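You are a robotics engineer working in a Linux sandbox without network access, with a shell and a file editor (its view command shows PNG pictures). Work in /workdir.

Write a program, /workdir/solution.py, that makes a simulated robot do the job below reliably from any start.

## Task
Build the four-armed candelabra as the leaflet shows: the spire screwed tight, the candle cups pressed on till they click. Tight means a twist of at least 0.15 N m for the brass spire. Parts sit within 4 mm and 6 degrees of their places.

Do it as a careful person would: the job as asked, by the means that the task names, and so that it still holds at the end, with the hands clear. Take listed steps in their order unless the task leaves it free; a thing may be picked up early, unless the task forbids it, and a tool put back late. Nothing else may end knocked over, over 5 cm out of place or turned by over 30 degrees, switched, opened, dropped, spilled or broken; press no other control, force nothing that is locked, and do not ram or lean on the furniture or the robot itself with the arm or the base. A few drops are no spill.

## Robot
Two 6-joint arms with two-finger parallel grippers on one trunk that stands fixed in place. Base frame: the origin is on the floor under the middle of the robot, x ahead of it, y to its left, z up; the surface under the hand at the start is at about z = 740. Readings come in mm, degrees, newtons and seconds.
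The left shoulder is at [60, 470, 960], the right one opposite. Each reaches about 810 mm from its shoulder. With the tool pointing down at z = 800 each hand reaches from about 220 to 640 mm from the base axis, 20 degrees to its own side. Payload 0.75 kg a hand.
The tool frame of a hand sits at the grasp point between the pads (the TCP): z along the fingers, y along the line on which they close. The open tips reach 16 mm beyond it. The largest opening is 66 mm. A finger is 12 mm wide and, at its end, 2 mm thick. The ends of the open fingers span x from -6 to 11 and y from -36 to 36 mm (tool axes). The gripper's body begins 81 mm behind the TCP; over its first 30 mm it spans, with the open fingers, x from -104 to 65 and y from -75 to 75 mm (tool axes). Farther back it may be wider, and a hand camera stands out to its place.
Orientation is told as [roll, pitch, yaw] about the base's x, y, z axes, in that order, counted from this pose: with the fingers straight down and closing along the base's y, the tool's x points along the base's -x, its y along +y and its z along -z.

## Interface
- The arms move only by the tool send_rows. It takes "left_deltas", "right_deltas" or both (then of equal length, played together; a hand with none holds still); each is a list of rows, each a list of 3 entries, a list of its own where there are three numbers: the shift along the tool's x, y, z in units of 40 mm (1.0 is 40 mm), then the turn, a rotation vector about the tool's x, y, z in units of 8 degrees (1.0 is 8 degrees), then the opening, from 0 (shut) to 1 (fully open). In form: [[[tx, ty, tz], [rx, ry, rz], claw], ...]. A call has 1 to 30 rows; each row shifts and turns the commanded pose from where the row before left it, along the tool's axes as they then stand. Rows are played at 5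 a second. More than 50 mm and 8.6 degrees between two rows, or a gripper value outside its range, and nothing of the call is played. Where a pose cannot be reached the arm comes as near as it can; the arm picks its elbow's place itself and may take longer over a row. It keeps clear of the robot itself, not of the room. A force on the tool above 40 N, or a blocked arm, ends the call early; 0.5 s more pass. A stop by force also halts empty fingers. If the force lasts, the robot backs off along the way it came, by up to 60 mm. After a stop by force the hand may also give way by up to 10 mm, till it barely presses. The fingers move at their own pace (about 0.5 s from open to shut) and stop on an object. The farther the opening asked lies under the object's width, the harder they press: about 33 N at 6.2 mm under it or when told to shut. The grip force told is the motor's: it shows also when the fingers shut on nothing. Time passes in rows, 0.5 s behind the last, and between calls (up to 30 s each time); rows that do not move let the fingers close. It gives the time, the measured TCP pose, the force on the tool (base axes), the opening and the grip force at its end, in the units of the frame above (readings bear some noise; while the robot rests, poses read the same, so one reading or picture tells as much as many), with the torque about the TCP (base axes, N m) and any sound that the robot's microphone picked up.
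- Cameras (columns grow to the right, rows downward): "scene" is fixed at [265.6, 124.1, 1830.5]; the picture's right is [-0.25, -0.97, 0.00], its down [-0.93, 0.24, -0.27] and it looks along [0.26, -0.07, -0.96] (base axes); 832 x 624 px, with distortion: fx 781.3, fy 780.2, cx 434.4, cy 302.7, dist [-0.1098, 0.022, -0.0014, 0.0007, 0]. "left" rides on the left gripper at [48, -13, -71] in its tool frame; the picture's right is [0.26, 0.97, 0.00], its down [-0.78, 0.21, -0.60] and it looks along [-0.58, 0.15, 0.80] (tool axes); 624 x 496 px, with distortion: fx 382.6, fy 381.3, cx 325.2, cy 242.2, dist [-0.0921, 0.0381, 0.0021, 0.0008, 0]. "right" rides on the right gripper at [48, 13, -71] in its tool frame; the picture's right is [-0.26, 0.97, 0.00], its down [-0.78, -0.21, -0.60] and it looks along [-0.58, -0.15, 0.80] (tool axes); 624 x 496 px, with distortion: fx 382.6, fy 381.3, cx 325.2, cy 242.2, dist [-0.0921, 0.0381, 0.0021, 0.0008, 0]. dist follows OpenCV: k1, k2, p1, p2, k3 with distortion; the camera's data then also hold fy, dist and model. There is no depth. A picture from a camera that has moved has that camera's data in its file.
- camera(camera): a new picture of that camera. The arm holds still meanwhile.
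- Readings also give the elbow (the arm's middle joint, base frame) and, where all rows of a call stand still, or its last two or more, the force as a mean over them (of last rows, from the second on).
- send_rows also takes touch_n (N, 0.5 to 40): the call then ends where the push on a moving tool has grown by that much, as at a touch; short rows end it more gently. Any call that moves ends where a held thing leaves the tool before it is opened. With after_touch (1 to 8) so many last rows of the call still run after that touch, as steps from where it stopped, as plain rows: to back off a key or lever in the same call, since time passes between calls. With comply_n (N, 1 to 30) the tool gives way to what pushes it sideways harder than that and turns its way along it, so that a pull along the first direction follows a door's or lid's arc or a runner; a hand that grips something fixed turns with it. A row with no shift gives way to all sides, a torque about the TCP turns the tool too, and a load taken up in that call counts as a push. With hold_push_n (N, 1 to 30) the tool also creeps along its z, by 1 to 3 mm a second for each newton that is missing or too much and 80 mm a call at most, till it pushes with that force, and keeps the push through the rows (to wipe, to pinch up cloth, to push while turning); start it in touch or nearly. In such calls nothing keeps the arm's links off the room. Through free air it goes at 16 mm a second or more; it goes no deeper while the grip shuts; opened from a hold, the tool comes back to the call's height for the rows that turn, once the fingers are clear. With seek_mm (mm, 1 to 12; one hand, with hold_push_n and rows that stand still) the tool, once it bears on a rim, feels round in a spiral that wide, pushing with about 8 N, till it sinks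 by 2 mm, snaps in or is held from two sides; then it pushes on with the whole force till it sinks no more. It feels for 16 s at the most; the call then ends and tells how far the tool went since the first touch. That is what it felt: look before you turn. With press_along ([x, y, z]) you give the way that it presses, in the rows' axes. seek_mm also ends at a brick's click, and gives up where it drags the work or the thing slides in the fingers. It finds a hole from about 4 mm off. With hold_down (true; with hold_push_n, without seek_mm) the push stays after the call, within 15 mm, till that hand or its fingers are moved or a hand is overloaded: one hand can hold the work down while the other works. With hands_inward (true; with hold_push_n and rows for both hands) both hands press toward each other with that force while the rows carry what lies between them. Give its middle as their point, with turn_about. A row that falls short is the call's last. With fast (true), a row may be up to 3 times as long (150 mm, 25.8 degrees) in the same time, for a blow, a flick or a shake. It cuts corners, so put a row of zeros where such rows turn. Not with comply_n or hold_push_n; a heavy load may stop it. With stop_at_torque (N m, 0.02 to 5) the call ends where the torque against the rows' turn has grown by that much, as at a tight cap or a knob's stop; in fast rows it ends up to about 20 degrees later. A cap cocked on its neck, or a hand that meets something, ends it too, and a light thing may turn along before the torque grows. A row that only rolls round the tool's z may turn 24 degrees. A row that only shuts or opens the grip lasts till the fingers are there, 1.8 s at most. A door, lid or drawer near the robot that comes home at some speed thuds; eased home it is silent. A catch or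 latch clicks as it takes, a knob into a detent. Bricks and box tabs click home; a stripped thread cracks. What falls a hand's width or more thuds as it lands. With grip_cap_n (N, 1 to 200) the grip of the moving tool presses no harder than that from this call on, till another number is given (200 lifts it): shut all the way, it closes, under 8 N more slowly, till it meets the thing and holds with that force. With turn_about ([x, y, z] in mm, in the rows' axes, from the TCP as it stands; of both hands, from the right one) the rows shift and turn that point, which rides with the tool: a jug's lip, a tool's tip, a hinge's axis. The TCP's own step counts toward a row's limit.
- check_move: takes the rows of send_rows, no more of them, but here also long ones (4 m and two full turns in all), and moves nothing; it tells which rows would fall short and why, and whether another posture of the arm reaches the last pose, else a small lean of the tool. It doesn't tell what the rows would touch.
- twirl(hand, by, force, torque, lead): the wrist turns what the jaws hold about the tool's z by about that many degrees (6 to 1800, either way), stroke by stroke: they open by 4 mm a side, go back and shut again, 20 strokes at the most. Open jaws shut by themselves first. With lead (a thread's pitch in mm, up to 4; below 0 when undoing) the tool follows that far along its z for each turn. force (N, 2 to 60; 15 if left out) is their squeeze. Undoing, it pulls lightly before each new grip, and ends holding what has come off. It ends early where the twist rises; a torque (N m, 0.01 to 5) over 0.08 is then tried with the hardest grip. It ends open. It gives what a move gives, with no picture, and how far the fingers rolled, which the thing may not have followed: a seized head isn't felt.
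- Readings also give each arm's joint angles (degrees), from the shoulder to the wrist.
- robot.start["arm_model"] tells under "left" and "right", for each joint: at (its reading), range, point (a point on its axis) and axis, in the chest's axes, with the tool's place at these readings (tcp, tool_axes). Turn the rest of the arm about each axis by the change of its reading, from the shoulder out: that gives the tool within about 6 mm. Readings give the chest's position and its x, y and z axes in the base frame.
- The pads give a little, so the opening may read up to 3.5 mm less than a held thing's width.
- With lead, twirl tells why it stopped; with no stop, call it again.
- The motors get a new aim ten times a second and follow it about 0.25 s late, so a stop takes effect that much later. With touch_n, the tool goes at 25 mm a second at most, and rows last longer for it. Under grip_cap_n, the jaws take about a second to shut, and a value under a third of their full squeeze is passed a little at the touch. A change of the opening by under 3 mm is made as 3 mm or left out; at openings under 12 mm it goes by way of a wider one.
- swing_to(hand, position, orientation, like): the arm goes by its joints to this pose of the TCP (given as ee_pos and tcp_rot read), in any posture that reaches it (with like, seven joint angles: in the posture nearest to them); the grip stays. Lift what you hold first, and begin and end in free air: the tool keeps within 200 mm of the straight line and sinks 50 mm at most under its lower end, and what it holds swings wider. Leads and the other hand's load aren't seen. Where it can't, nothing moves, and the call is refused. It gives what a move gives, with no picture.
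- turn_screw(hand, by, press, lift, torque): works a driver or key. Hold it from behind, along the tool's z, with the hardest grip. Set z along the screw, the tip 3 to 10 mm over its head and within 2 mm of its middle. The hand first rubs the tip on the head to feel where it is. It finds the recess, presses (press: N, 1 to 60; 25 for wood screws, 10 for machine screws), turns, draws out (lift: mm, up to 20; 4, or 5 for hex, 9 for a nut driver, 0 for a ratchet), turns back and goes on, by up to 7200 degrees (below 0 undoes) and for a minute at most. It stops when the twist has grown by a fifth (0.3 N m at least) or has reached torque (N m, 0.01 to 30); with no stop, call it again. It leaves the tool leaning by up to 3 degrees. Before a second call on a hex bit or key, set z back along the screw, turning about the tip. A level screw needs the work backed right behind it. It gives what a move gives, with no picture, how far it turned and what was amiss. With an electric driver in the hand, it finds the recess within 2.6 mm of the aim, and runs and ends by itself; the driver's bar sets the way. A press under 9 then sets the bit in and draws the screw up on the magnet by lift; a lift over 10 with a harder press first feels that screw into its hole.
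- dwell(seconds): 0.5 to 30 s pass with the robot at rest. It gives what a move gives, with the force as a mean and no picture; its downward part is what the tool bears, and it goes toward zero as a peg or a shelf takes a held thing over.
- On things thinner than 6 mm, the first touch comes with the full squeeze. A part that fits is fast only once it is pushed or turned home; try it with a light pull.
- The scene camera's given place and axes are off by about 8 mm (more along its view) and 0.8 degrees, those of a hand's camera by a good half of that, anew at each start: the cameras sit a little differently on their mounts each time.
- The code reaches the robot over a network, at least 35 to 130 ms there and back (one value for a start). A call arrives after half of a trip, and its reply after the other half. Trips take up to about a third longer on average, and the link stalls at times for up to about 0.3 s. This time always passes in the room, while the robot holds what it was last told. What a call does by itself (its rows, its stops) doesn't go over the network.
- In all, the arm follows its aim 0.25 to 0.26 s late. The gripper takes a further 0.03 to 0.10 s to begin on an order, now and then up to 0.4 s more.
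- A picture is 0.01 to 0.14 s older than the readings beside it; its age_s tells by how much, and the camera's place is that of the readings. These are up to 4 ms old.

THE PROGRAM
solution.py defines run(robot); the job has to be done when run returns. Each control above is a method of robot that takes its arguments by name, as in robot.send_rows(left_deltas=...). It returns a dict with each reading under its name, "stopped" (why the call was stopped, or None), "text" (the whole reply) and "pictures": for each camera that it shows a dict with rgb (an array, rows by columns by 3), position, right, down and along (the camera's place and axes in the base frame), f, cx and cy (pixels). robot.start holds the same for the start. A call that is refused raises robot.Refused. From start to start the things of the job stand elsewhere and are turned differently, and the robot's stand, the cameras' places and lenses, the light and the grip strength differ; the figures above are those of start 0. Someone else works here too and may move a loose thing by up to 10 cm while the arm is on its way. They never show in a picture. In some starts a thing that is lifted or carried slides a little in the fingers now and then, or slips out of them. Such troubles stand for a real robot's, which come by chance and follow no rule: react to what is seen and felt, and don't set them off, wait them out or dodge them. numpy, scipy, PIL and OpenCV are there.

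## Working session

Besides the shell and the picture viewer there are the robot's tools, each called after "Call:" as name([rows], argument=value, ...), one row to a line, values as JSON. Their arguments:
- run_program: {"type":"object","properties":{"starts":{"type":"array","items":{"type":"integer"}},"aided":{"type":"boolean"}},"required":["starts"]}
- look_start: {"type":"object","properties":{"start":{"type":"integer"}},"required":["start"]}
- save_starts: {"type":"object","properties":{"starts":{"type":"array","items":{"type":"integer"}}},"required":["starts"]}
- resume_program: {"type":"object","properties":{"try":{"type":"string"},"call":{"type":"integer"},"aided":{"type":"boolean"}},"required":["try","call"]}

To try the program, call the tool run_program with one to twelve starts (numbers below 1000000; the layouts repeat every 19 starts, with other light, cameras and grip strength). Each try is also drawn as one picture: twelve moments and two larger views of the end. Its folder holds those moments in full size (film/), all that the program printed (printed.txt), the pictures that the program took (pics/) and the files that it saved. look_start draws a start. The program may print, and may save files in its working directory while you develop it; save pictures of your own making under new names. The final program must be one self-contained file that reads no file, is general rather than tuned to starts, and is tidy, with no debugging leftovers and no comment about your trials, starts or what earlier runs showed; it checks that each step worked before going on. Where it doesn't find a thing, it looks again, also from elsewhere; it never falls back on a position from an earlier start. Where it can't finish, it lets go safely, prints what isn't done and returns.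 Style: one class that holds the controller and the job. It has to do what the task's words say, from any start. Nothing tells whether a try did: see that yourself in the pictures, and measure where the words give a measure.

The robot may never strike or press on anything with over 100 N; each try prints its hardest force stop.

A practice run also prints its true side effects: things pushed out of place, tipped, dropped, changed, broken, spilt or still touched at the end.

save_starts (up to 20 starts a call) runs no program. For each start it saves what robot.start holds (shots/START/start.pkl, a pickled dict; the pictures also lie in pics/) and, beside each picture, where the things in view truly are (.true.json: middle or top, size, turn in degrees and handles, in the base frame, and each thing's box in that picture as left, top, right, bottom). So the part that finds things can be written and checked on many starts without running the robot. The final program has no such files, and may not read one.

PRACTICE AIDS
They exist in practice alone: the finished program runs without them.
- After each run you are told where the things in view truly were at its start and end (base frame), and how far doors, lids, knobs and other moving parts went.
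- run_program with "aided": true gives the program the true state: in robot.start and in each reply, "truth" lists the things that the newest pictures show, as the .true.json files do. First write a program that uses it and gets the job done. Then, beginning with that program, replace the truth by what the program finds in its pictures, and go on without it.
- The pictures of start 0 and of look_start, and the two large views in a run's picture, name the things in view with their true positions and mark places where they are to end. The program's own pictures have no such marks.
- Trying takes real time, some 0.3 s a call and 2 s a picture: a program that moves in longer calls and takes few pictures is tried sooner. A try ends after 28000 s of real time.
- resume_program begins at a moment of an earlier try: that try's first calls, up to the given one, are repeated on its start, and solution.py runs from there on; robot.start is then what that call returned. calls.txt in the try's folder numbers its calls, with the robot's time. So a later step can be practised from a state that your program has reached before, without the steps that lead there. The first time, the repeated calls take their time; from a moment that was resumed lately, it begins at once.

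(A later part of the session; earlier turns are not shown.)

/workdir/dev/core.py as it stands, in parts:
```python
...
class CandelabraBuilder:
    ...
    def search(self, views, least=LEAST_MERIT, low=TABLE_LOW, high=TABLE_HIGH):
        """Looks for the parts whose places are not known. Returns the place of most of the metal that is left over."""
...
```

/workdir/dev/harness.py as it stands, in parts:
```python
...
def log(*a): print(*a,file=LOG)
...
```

View /workdir/view/f.png

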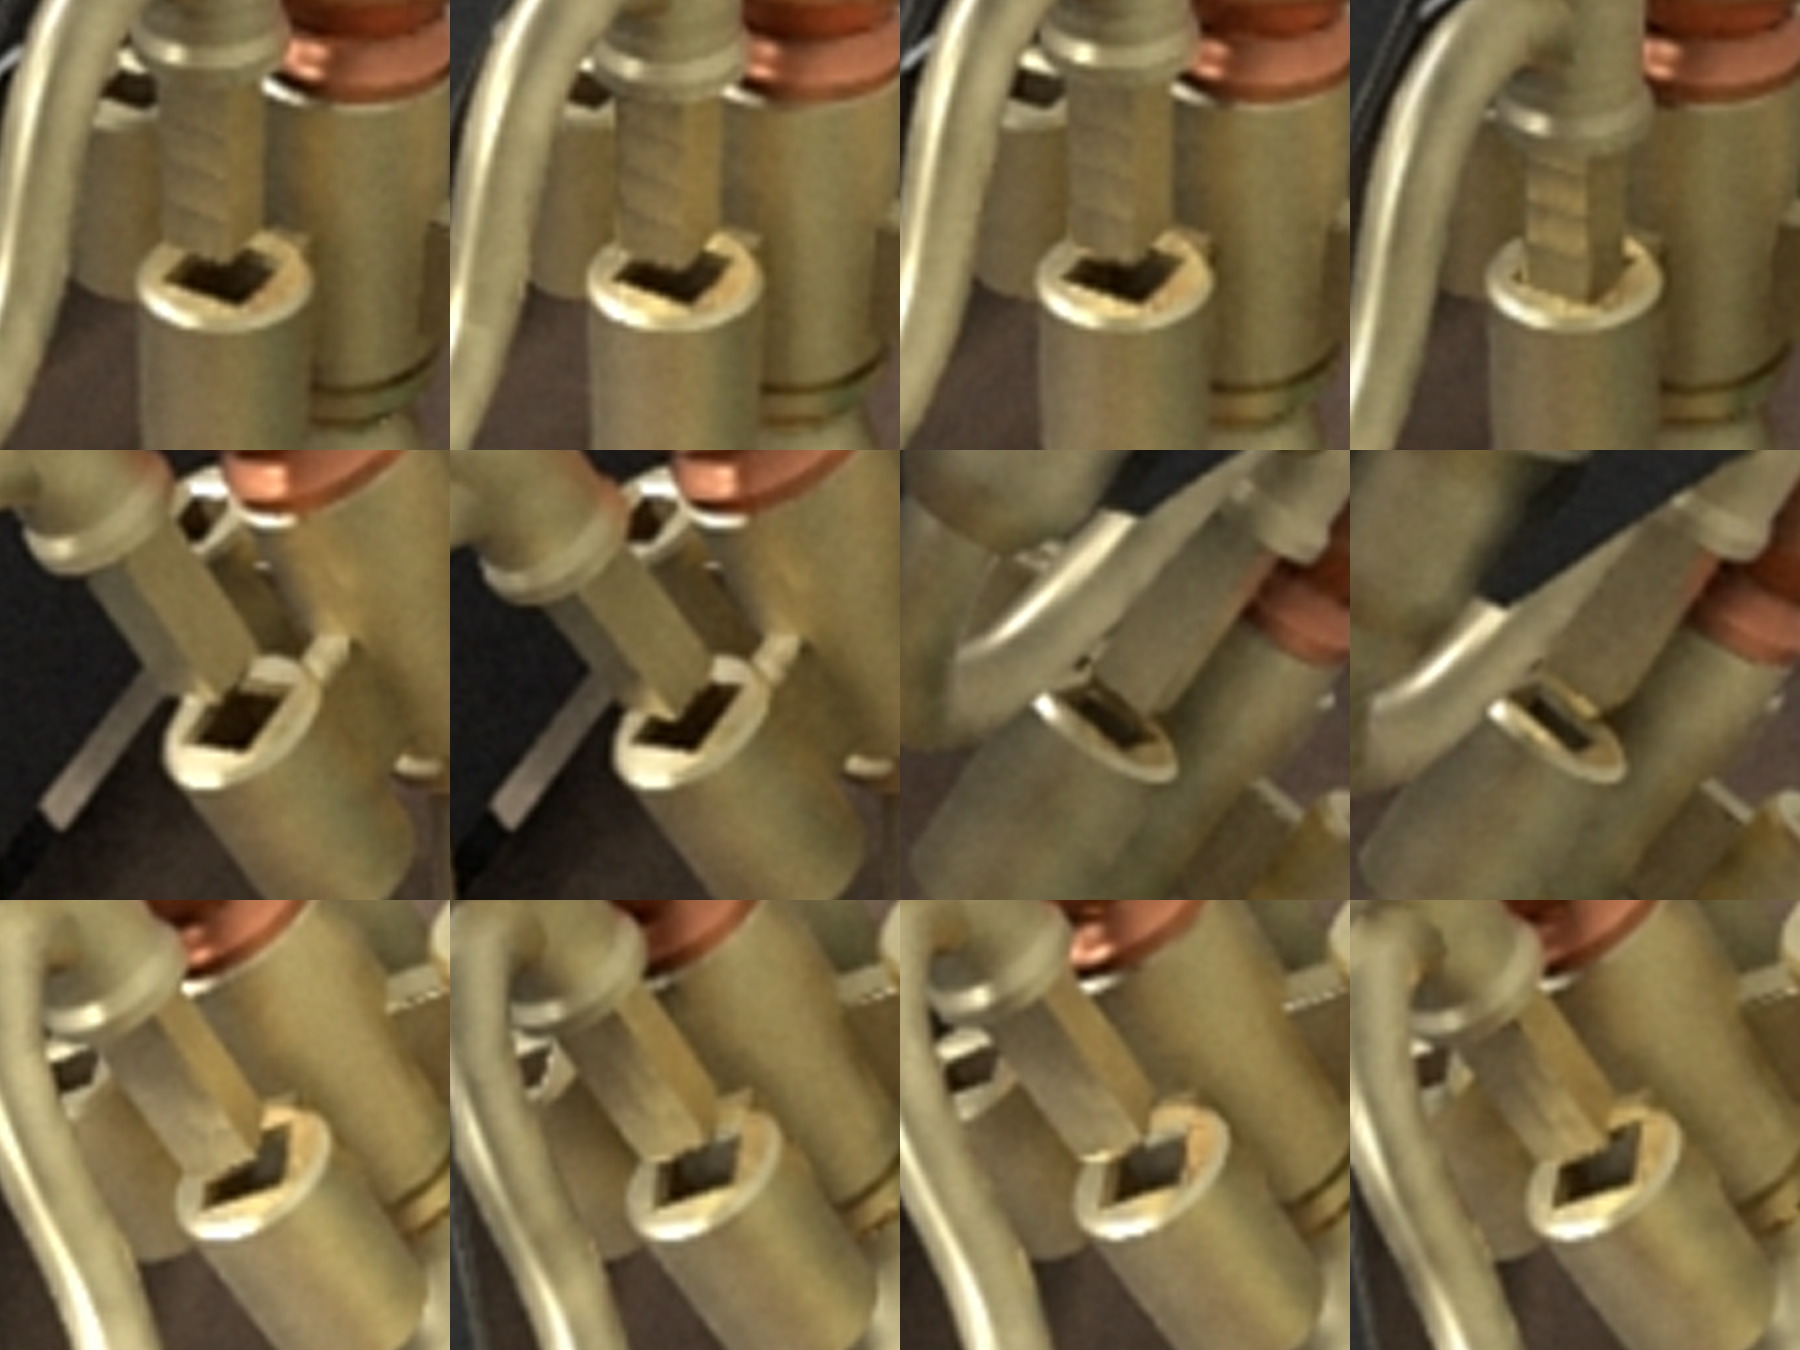

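```bash
cd /workdir/dev && cat > pk.py <<'E'
import sys,glob,re,collections
S=collections.defaultdict(list)
for pat in sys.argv[1:]:
  for f in sorted(glob.glob(f'/workdir/runs/{pat}*/log.txt')):
    run=f.split('/')[-2]; cur=None; rack=False
    for l in open(f):
        n=l.split(']')[0][1:]
        if ' take ' in l: rack=False
        if 'set down' in l and 'lean 0' in l: rack=True
        m=re.search(r'held (\w+) gap',l)
        if m: kind=m.group(1)
        if 'sight seat' in l:
            if cur is None: cur=dict(kind=kind+('_rack' if rack and kind=='arm' else ''),w=0,n=n,run=run,sup=[],s=0)
            cur['s']+=1; cur['sup'].append(float(re.search(r'seat ([\d.]+)',l).group(1)))
        if cur and 'WITHDRAW' in l: cur['w']+=1
        if cur and ('  ENTERED' in l or 'TROUBLE' in l):
            cur['ok']='ENTERED' in l; S[cur['kind']].append(cur); cur=None
for k,v in S.items():
    print(k,len(v),'first',sum(c['ok'] and not c['w'] for c in v),'later',sum(c['ok'] and c['w']>0 for c in v),'fail',sum(not c['ok'] for c in v),'sights %.1f'%(sum(c['s'] for c in v)/len(v)),'minsup',sorted(min(c['sup']) for c in v)[:14])
    print('    ',*[f"{c['run'][9:]}:{c['n']}({c['w']}{'' if c['ok'] else '!'})" for c in v if c['w'] or not c['ok']])
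E
python3 pk.py 035 036
```

```text
stem 18 first 17 later 1 fail 0 sights 3.3 minsup [0.2, 0.21, 0.22, 0.22, 0.22, 0.23, 0.23, 0.25, 0.26, 0.26, 0.27, 0.28, 0.29, 0.3]
     75:99(1)
hub 18 first 15 later 3 fail 0 sights 3.2 minsup [0.15, 0.17, 0.18, 0.18, 0.2, 0.21, 0.21, 0.22, 0.22, 0.23, 0.23, 0.23, 0.25, 0.25]
     68:166(1) 71:134(1) 72:123(1)
knop 18 first 18 later 0 fail 0 sights 3.1 minsup [0.22, 0.22, 0.25, 0.25, 0.25, 0.26, 0.26, 0.26, 0.26, 0.27, 0.27, 0.27, 0.28, 0.28]
    
spire 17 first 12 later 5 fail 0 sights 4.4 minsup [0.26, 0.27, 0.27, 0.27, 0.27, 0.29, 0.29, 0.29, 0.3, 0.3, 0.3, 0.3, 0.3, 0.3]
     55:239(4) 57:239(1) 62:386(1) 68:655(2) 71:258(1)
arm 81 first 57 later 10 fail 14 sights 4.0 minsup [0.16, 0.17, 0.18, 0.19, 0.19, 0.2, 0.2, 0.2, 0.2, 0.2, 0.21, 0.21, 0.21, 0.21]
     39:497(1) 39:579(4) 46:361(1) 46:443(1) 51:700(1) 52:383(1) 57:426(1) 62:541(4) 68:857(1) 71:457(2!) 72:474(1) 75:390(1!) 75:407(5!) 75:491(1!) 75:510(2!) 75:576(1!) 75:590(1!) 75:683(1!) 75:700(8!) 75:822(1!) 75:836(1!) 75:854(5!) 75:936(1!) 75:951(8!)
pan 68 first 62 later 6 fail 0 sights 3.5 minsup [0.03, 0.04, 0.04, 0.06, 0.06, 0.06, 0.1, 0.21, 0.24, 0.25, 0.25, 0.27, 0.27, 0.27]
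     39:786(1) 55:979(1) 54:648(1) 60:638(1) 62:823(1) 64:728(4)
cup 59 first 56 later 3 fail 0 sights 3.2 minsup [0.24, 0.25, 0.26, 0.27, 0.27, 0.28, 0.29, 0.3, 0.3, 0.31, 0.31, 0.32, 0.32, 0.33]
     44:752(1) 54:793(1) 57:849(1)
arm_rack 32 first 23 later 7 fail 2 sights 5.0 minsup [0.02, 0.18, 0.2, 0.21, 0.22, 0.22, 0.22, 0.22, 0.23, 0.23, 0.24, 0.24, 0.24, 0.25]
     51:628(2) 52:545(1) 55:641(6) 55:746(1) 60:481(2) 62:718(1) 72:611(8!) 75:608(5) 75:1024(8!)
```

```bash
cd /workdir && grep -n "LEAST_SUPPORT\b" src/*.py | head -3; grep -H "sight seat 0.0" runs/03[56]*/log.txt | grep -v start64 | cut -c1-200; awk -F'[][]' '$2>=590 && $2<=700' runs/036_start72/log.txt | grep -vE "work sup" | cut -c1-170 | head -70; awk -F'[][]' '$2>=693' runs/036_start64/log.txt | grep -E "take|set down|gripped" | cut -c1-150
```

```text
src/e_find.py:235:LEAST_MERIT, LEAST_SUPPORT = 0.55, 0.1
src/o_job.py:161:        if work.support < LEAST_SUPPORT:
src/o_job.py:512:        there = seen.support > LEAST_SUPPORT and filled(shape, seen.pose, seen.views, cover_of(hosts), PAINT[part.kind]) > 0.5
runs/035_start55/log.txt:[746]   sight seat 0.02/282 [-1.2 -0.   0.4][-0.1 -0.1 -0.2] held 0.42/387 [-0.1  0.   0.1][-0. -0.  0.] at [ 1.5  1.7 13. ]
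runs/035_start55/log.txt:[750]   sight seat 0.04/227 [ 0.6 -0.2  0.3][-0.  0.  0.] held 0.41/392 [-0.1  0.   0.1][-0. -0. -0.] at [-3.   0.8  4.9]
runs/035_start55/log.txt:[755]   sight seat 0.02/265 [-0.4  0.   0.2][-0.  -0.  -0.1] held 0.41/392 [-0.1 -0.   0.1][ 0.  0. -0.] at [ 3.7 -1.8  4.1]
runs/035_start55/log.txt:[761]   sight seat 0.03/285 [-0.  -0.2 -0.1][0.  0.1 0. ] held 0.42/388 [-0.  -0.   0.1][0.1 0.  0.1] at [ 4.1 -0.5 -2.4]
runs/035_start55/log.txt:[764]   sight seat 0.02/278 [-0.4 -0.   0.2][-0.1 -0.1 -0.1] held 0.42/388 [-0. -0.  0.][ 0.1  0.  -0. ] at [ 1.8 -0.5  4.7]
runs/035_start55/log.txt:[770]   sight seat 0.03/280 [-0.1  0.1  0.2][-0.  -0.1 -0.1] held 0.41/380 [ 0.1  0.1 -0.2][-0.4 -0.  -0.1] at [-2.7 -1.2 -4.9]
[591]   SEATED arm 0.5 sup 0.30/453 fill 0.98 [ 0.7  0.2 -0.5][ 0.2 -1.5  0.8]
[591] take arm [463. 292. 763.] left tilt 54 at [75. 11. 19.] w 16.8 score -3.5 rest t=1836
[598]   refit arm [0.86, 0.88, 0.92] [-1.5 -1.9  0.2][-0.   0.5  1.6] low 2.5
[601]   refit arm [0.78, 0.78, 0.83] [-0.4  0.4 -0.2][ 0.2  0.4 -0.3] low 2.2
[605]   gripped 15.4
[607]   held arm gap 15.4 moved 1.7 sup 0.38/124 max 0.41  [ 0.1 -0.3  0.4][-0.4 -0.9 -0.6]
[607]   set down [521. 324. 785.] tool 59 lean 0
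[611]   held arm gap 15.4 moved 2.3 sup 0.33/249 max 0.34  [-0.4 -0.   0.4][-0.4  0.   1.6]
[611]   sight seat 0.30/245 [0.1 0.1 0.1][0.1 0.2 0.1] held 0.35/375 [-0.2 -0.   0.3][0.2 0.3 0.2] at [ 2.5 -0.7  8.9]
[615]   held arm gap 15.4 moved 0.1 sup 0.36/245 max 0.36  [-0.  0.  0.][-0.   0.2  0. ]
[615]   sight seat 0.30/240 [ 0.   0.1 -0. ][-0.   0.   0.2] held 0.36/370 [ 0.1  0.  -0.1][-0.  -0.1  0. ] at [ 0.3 -0.6  4.4]
[618]   held arm gap 15.0 moved 3.7 sup 0.33/229 max 0.37  [-0.5 -0.2  0.1][ 0.6 -0.2 -2.1]
[618]   sight seat 0.22/264 [ 0.9 -1.  -0.4][-0.   0.2  0.3] held 0.35/335 [ 0.1  0.1 -0.2][ 0.1 -0.1 -0. ] at [-2.4  0.2  0.6]
[618]   WITHDRAW 27.0
[621]   held arm gap 15.0 moved 0.5 sup 0.37/240 max 0.37  [-0.1 -0.2  0.1][-0.2  0.2 -0.1]
[621]   sight seat 0.28/259 [ 0.1 -0.   0.1][-0.1  0.1  0.2] held 0.37/358 [-0.  -0.1  0. ][-0.2  0.3 -0.1] at [-1.4 -0.6  3.7]
[625]   held arm gap 15.0 moved 3.3 sup 0.34/218 max 0.35  [-0.3 -0.1 -0. ][ 0.3 -0.6 -1.9]
[625]   sight seat 0.22/282 [ 0.9 -1.8 -0.7][-0.1  0.2  0.3] held 0.36/323 [ 0.1  0.  -0.1][-0.1  0.3 -0.2] at [-0.6  2.8  0.6]
[625]   WITHDRAW 27.0
[628]   held arm gap 15.0 moved 0.7 sup 0.35/234 max 0.35  [-0.1 -0.1 -0. ][-0.3  0.2  0.4]
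[628]   sight seat 0.28/265 [ 0.2 -0.1 -0. ][0.  0.1 0.1] held 0.35/348 [ 0.  -0.1 -0.1][-0.1  0.1 -0.1] at [1.3 1.4 3.2]
[633]   held arm gap 15.0 moved 1.5 sup 0.36/222 max 0.36  [-0.2 -0.   0.1][ 0.  -0.2 -0.8]
[633]   sight seat 0.25/258 [ 0.6 -0.3 -0.9][0.2 0.1 0.2] held 0.35/328 [ 0.   0.  -0.1][-0.  -0.1  0. ] at [ 0.6 -0.   0.7]
[633]   WITHDRAW 27.0
[634]   NOT ENTERED
[634]   WITHDRAW 34.0
[638]   held arm gap 15.0 moved 1.0 sup 0.34/245 max 0.35  [-0.2 -0.1  0.1][-0.3  0.3  0.7]
[638]   sight seat 0.30/248 [ 0.   0.2 -0.3][-0.   0.1  0.2] held 0.34/365 [-0.  -0.   0.1][0. 0. 0.] at [ 3.2 -0.4 11.5]
[641]   held arm gap 15.0 moved 0.2 sup 0.37/234 max 0.37  [-0.1  0.   0.1][-0.   0.3  0.1]
[641]   sight seat 0.28/270 [ 0.3 -0.7 -0.4][0.  0.1 0.2] held 0.36/343 [ 0.   0.1 -0.1][ 0.1 -0.3  0.1] at [0.2 2.3 5.2]
[646]   held arm gap 15.0 moved 1.1 sup 0.35/216 max 0.35  [ 0.1  0.1 -0.3][ 0.2  0.6 -0.7]
[646]   sight seat 0.22/282 [ 1.  -1.7 -0.8][-0.1  0.2  0.3] held 0.34/326 [-0. -0. -0.][-0.   0.2 -0.1] at [-2.   1.4  0.6]
[646]   WITHDRAW 27.0
[649]   held arm gap 13.8 moved 4.7 sup 0.35/227 max 0.35  [-1.   0.1 -0.2][-2.9  3.8  1.6]
[649]   sight seat 0.27/257 [ 0.6 -0.8 -0.6][-0.   0.1  0.2] held 0.35/346 [ 0.1  0.1 -0.3][-0.2  0.3 -0.1] at [ 1.5 -0.7  1. ]
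[654]   held arm gap 13.8 moved 0.4 sup 0.34/227 max 0.35  [-0.  -0.  -0.1][-0.3  0.4  0. ]
[654]   sight seat 0.30/251 [ 0.1  0.1 -0.1][0.1 0.  0.1] held 0.35/341 [ 0.1 -0.  -0.2][-0.1 -0.1 -0.1] at [0.7 0.5 4.1]
[660]   held arm gap 13.8 moved 2.5 sup 0.37/223 max 0.37  [-0.4  0.  -0.1][ 0.1  1.7 -1.7]
[660]   sight seat 0.23/259 [ 0.8 -1.3 -0.7][-0.1  0.1  0.3] held 0.37/335 [ 0.1 -0.  -0.1][-0.1  0.1 -0.2] at [-1.4  1.6  0.5]
[660]   WITHDRAW 27.0
[663]   held arm gap 13.4 moved 0.5 sup 0.38/222 max 0.38  [-0.1 -0.1  0.1][-0.1  0.5  0.2]
[663]   sight seat 0.28/251 [ 0.5 -0.3 -0.5][0.1 0.1 0.3] held 0.38/333 [ 0. -0. -0.][-0.   0.  -0.1] at [-2.8 -0.4  2.9]
[667]   held arm gap 13.4 moved 0.3 sup 0.36/217 max 0.36  [-0.1 -0.   0.1][-0.   0.2  0.1]
[667]   sight seat 0.31/248 [ 0.2  0.1 -0.3][0.1 0.1 0.1] held 0.37/328 [ 0.1  0.  -0.1][-0.  -0.1 -0. ] at [1.1 0.2 3.6]
[671]   held arm gap 13.8 moved 0.6 sup 0.37/220 max 0.37  [-0.1 -0.   0.1][-0.2  0.4 -0.3]
[671]   sight seat 0.22/257 [ 0.4 -0.2 -0.6][0.  0.1 0.2] held 0.37/329 [ 0.1  0.  -0.2][-0.  -0.1 -0.1] at [-1.2 -0.1  0.5]
[671]   WITHDRAW 27.0
[672]   NOT ENTERED
[672]   WITHDRAW 34.0
[673] TROUBLE the arm does not go on | advance deliver set_down set_down put_on
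[673]   set down [523. 322. 787.] tool 67 lean 0
[680]   held arm gap 13.4 moved 0.9 sup 0.35/306 max 0.35  [-0.1  0.   0. ][-0.3  0.8  0.4]
[680]   sight seat 0.42/263 [-0.  -0.3 -0.3][-0.1 -0.3  0. ] held 0.36/461 [ 0.2 -0.  -0.3][-0.1 -0.2 -0.1] at [ 2.5  1.3 11. ]
[684]   held arm gap 13.4 moved 0.6 sup 0.35/310 max 0.35  [-0.3  0.   0.4][0.2 0.2 0.3]
[684]   sight seat 0.38/275 [-0.1 -0.3 -0.1][-0.  -0.3  0.1] held 0.35/460 [-0.  0. -0.][0.  0.  0.1] at [ 0.2 -0.2  4.6]
[687]   held arm gap 13.4 moved 0.5 sup 0.36/289 max 0.37  [ 0.   0.  -0.2][-0.   0.4 -0.3]
[687]   sight seat 0.33/333 [-0.4 -0.3  0. ][-0.1 -0.2  0.1] held 0.37/440 [ 0.1 -0.  -0.1][-0.1 -0.  -0.2] at [-1.1 -0.7 -7.1]
[687]   ENTERED
[689]   slide 22.0 [-1.1 -0.7 14.9] [-0.1  0.4  3.3] [-0.   0.1 -3. ]
[691]   held arm gap 13.8 moved 0.9 sup 0.43/249 max 0.43  [-0.2  0.1  0.2][0.4 1.1 0.1]
[691]   HOME [ 0.1  0.8 -2.4]
[691]   let go gap 13.8
[694] take arm [522. 324. 785.] left tilt 9 at [72. -1. 23.] w 16.1 score 0.0 seat t=2136
[700]   refit arm [0.71, 0.71, 0.92] [ 0.3 -0.4 -1.8][-1.4  3.2 -0.1] low 12.1
[710] take pan [327. 106. 741.] left tilt 53 at [-7.  3. 15.] w 47.0 score -0.8 seat t=2407
[720]   gripped 46.2
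[812] take pan [333. 104. 740.] left tilt 55 at [-9.  5. 16.] w 47.2 score -0.6 seat t=2611
[821]   gripped 45.9
[866] take pan [ 450. -242.  757.] right tilt 30 at [ 0. -0. 15.] w 46.4 score 0.7 seat t=2736
[874]   gripped 45.0
[987] take pan [331. 117. 747.] left tilt 50 at [-5. -2. 17.] w 46.9 score 0.5 seat t=3091
[994]   gripped 45.9
[1108] take pan [328. 120. 746.] left tilt 42 at [ 7. -4. 14.] w 46.8 score 0.4 seat t=3398
[1115]   gripped 45.6
[1196] take pan [330. 110. 747.] left tilt 55 at [ 0.  3. 15.] w 46.5 score 2.6 seat t=3602
[1206]   gripped 45.3
```

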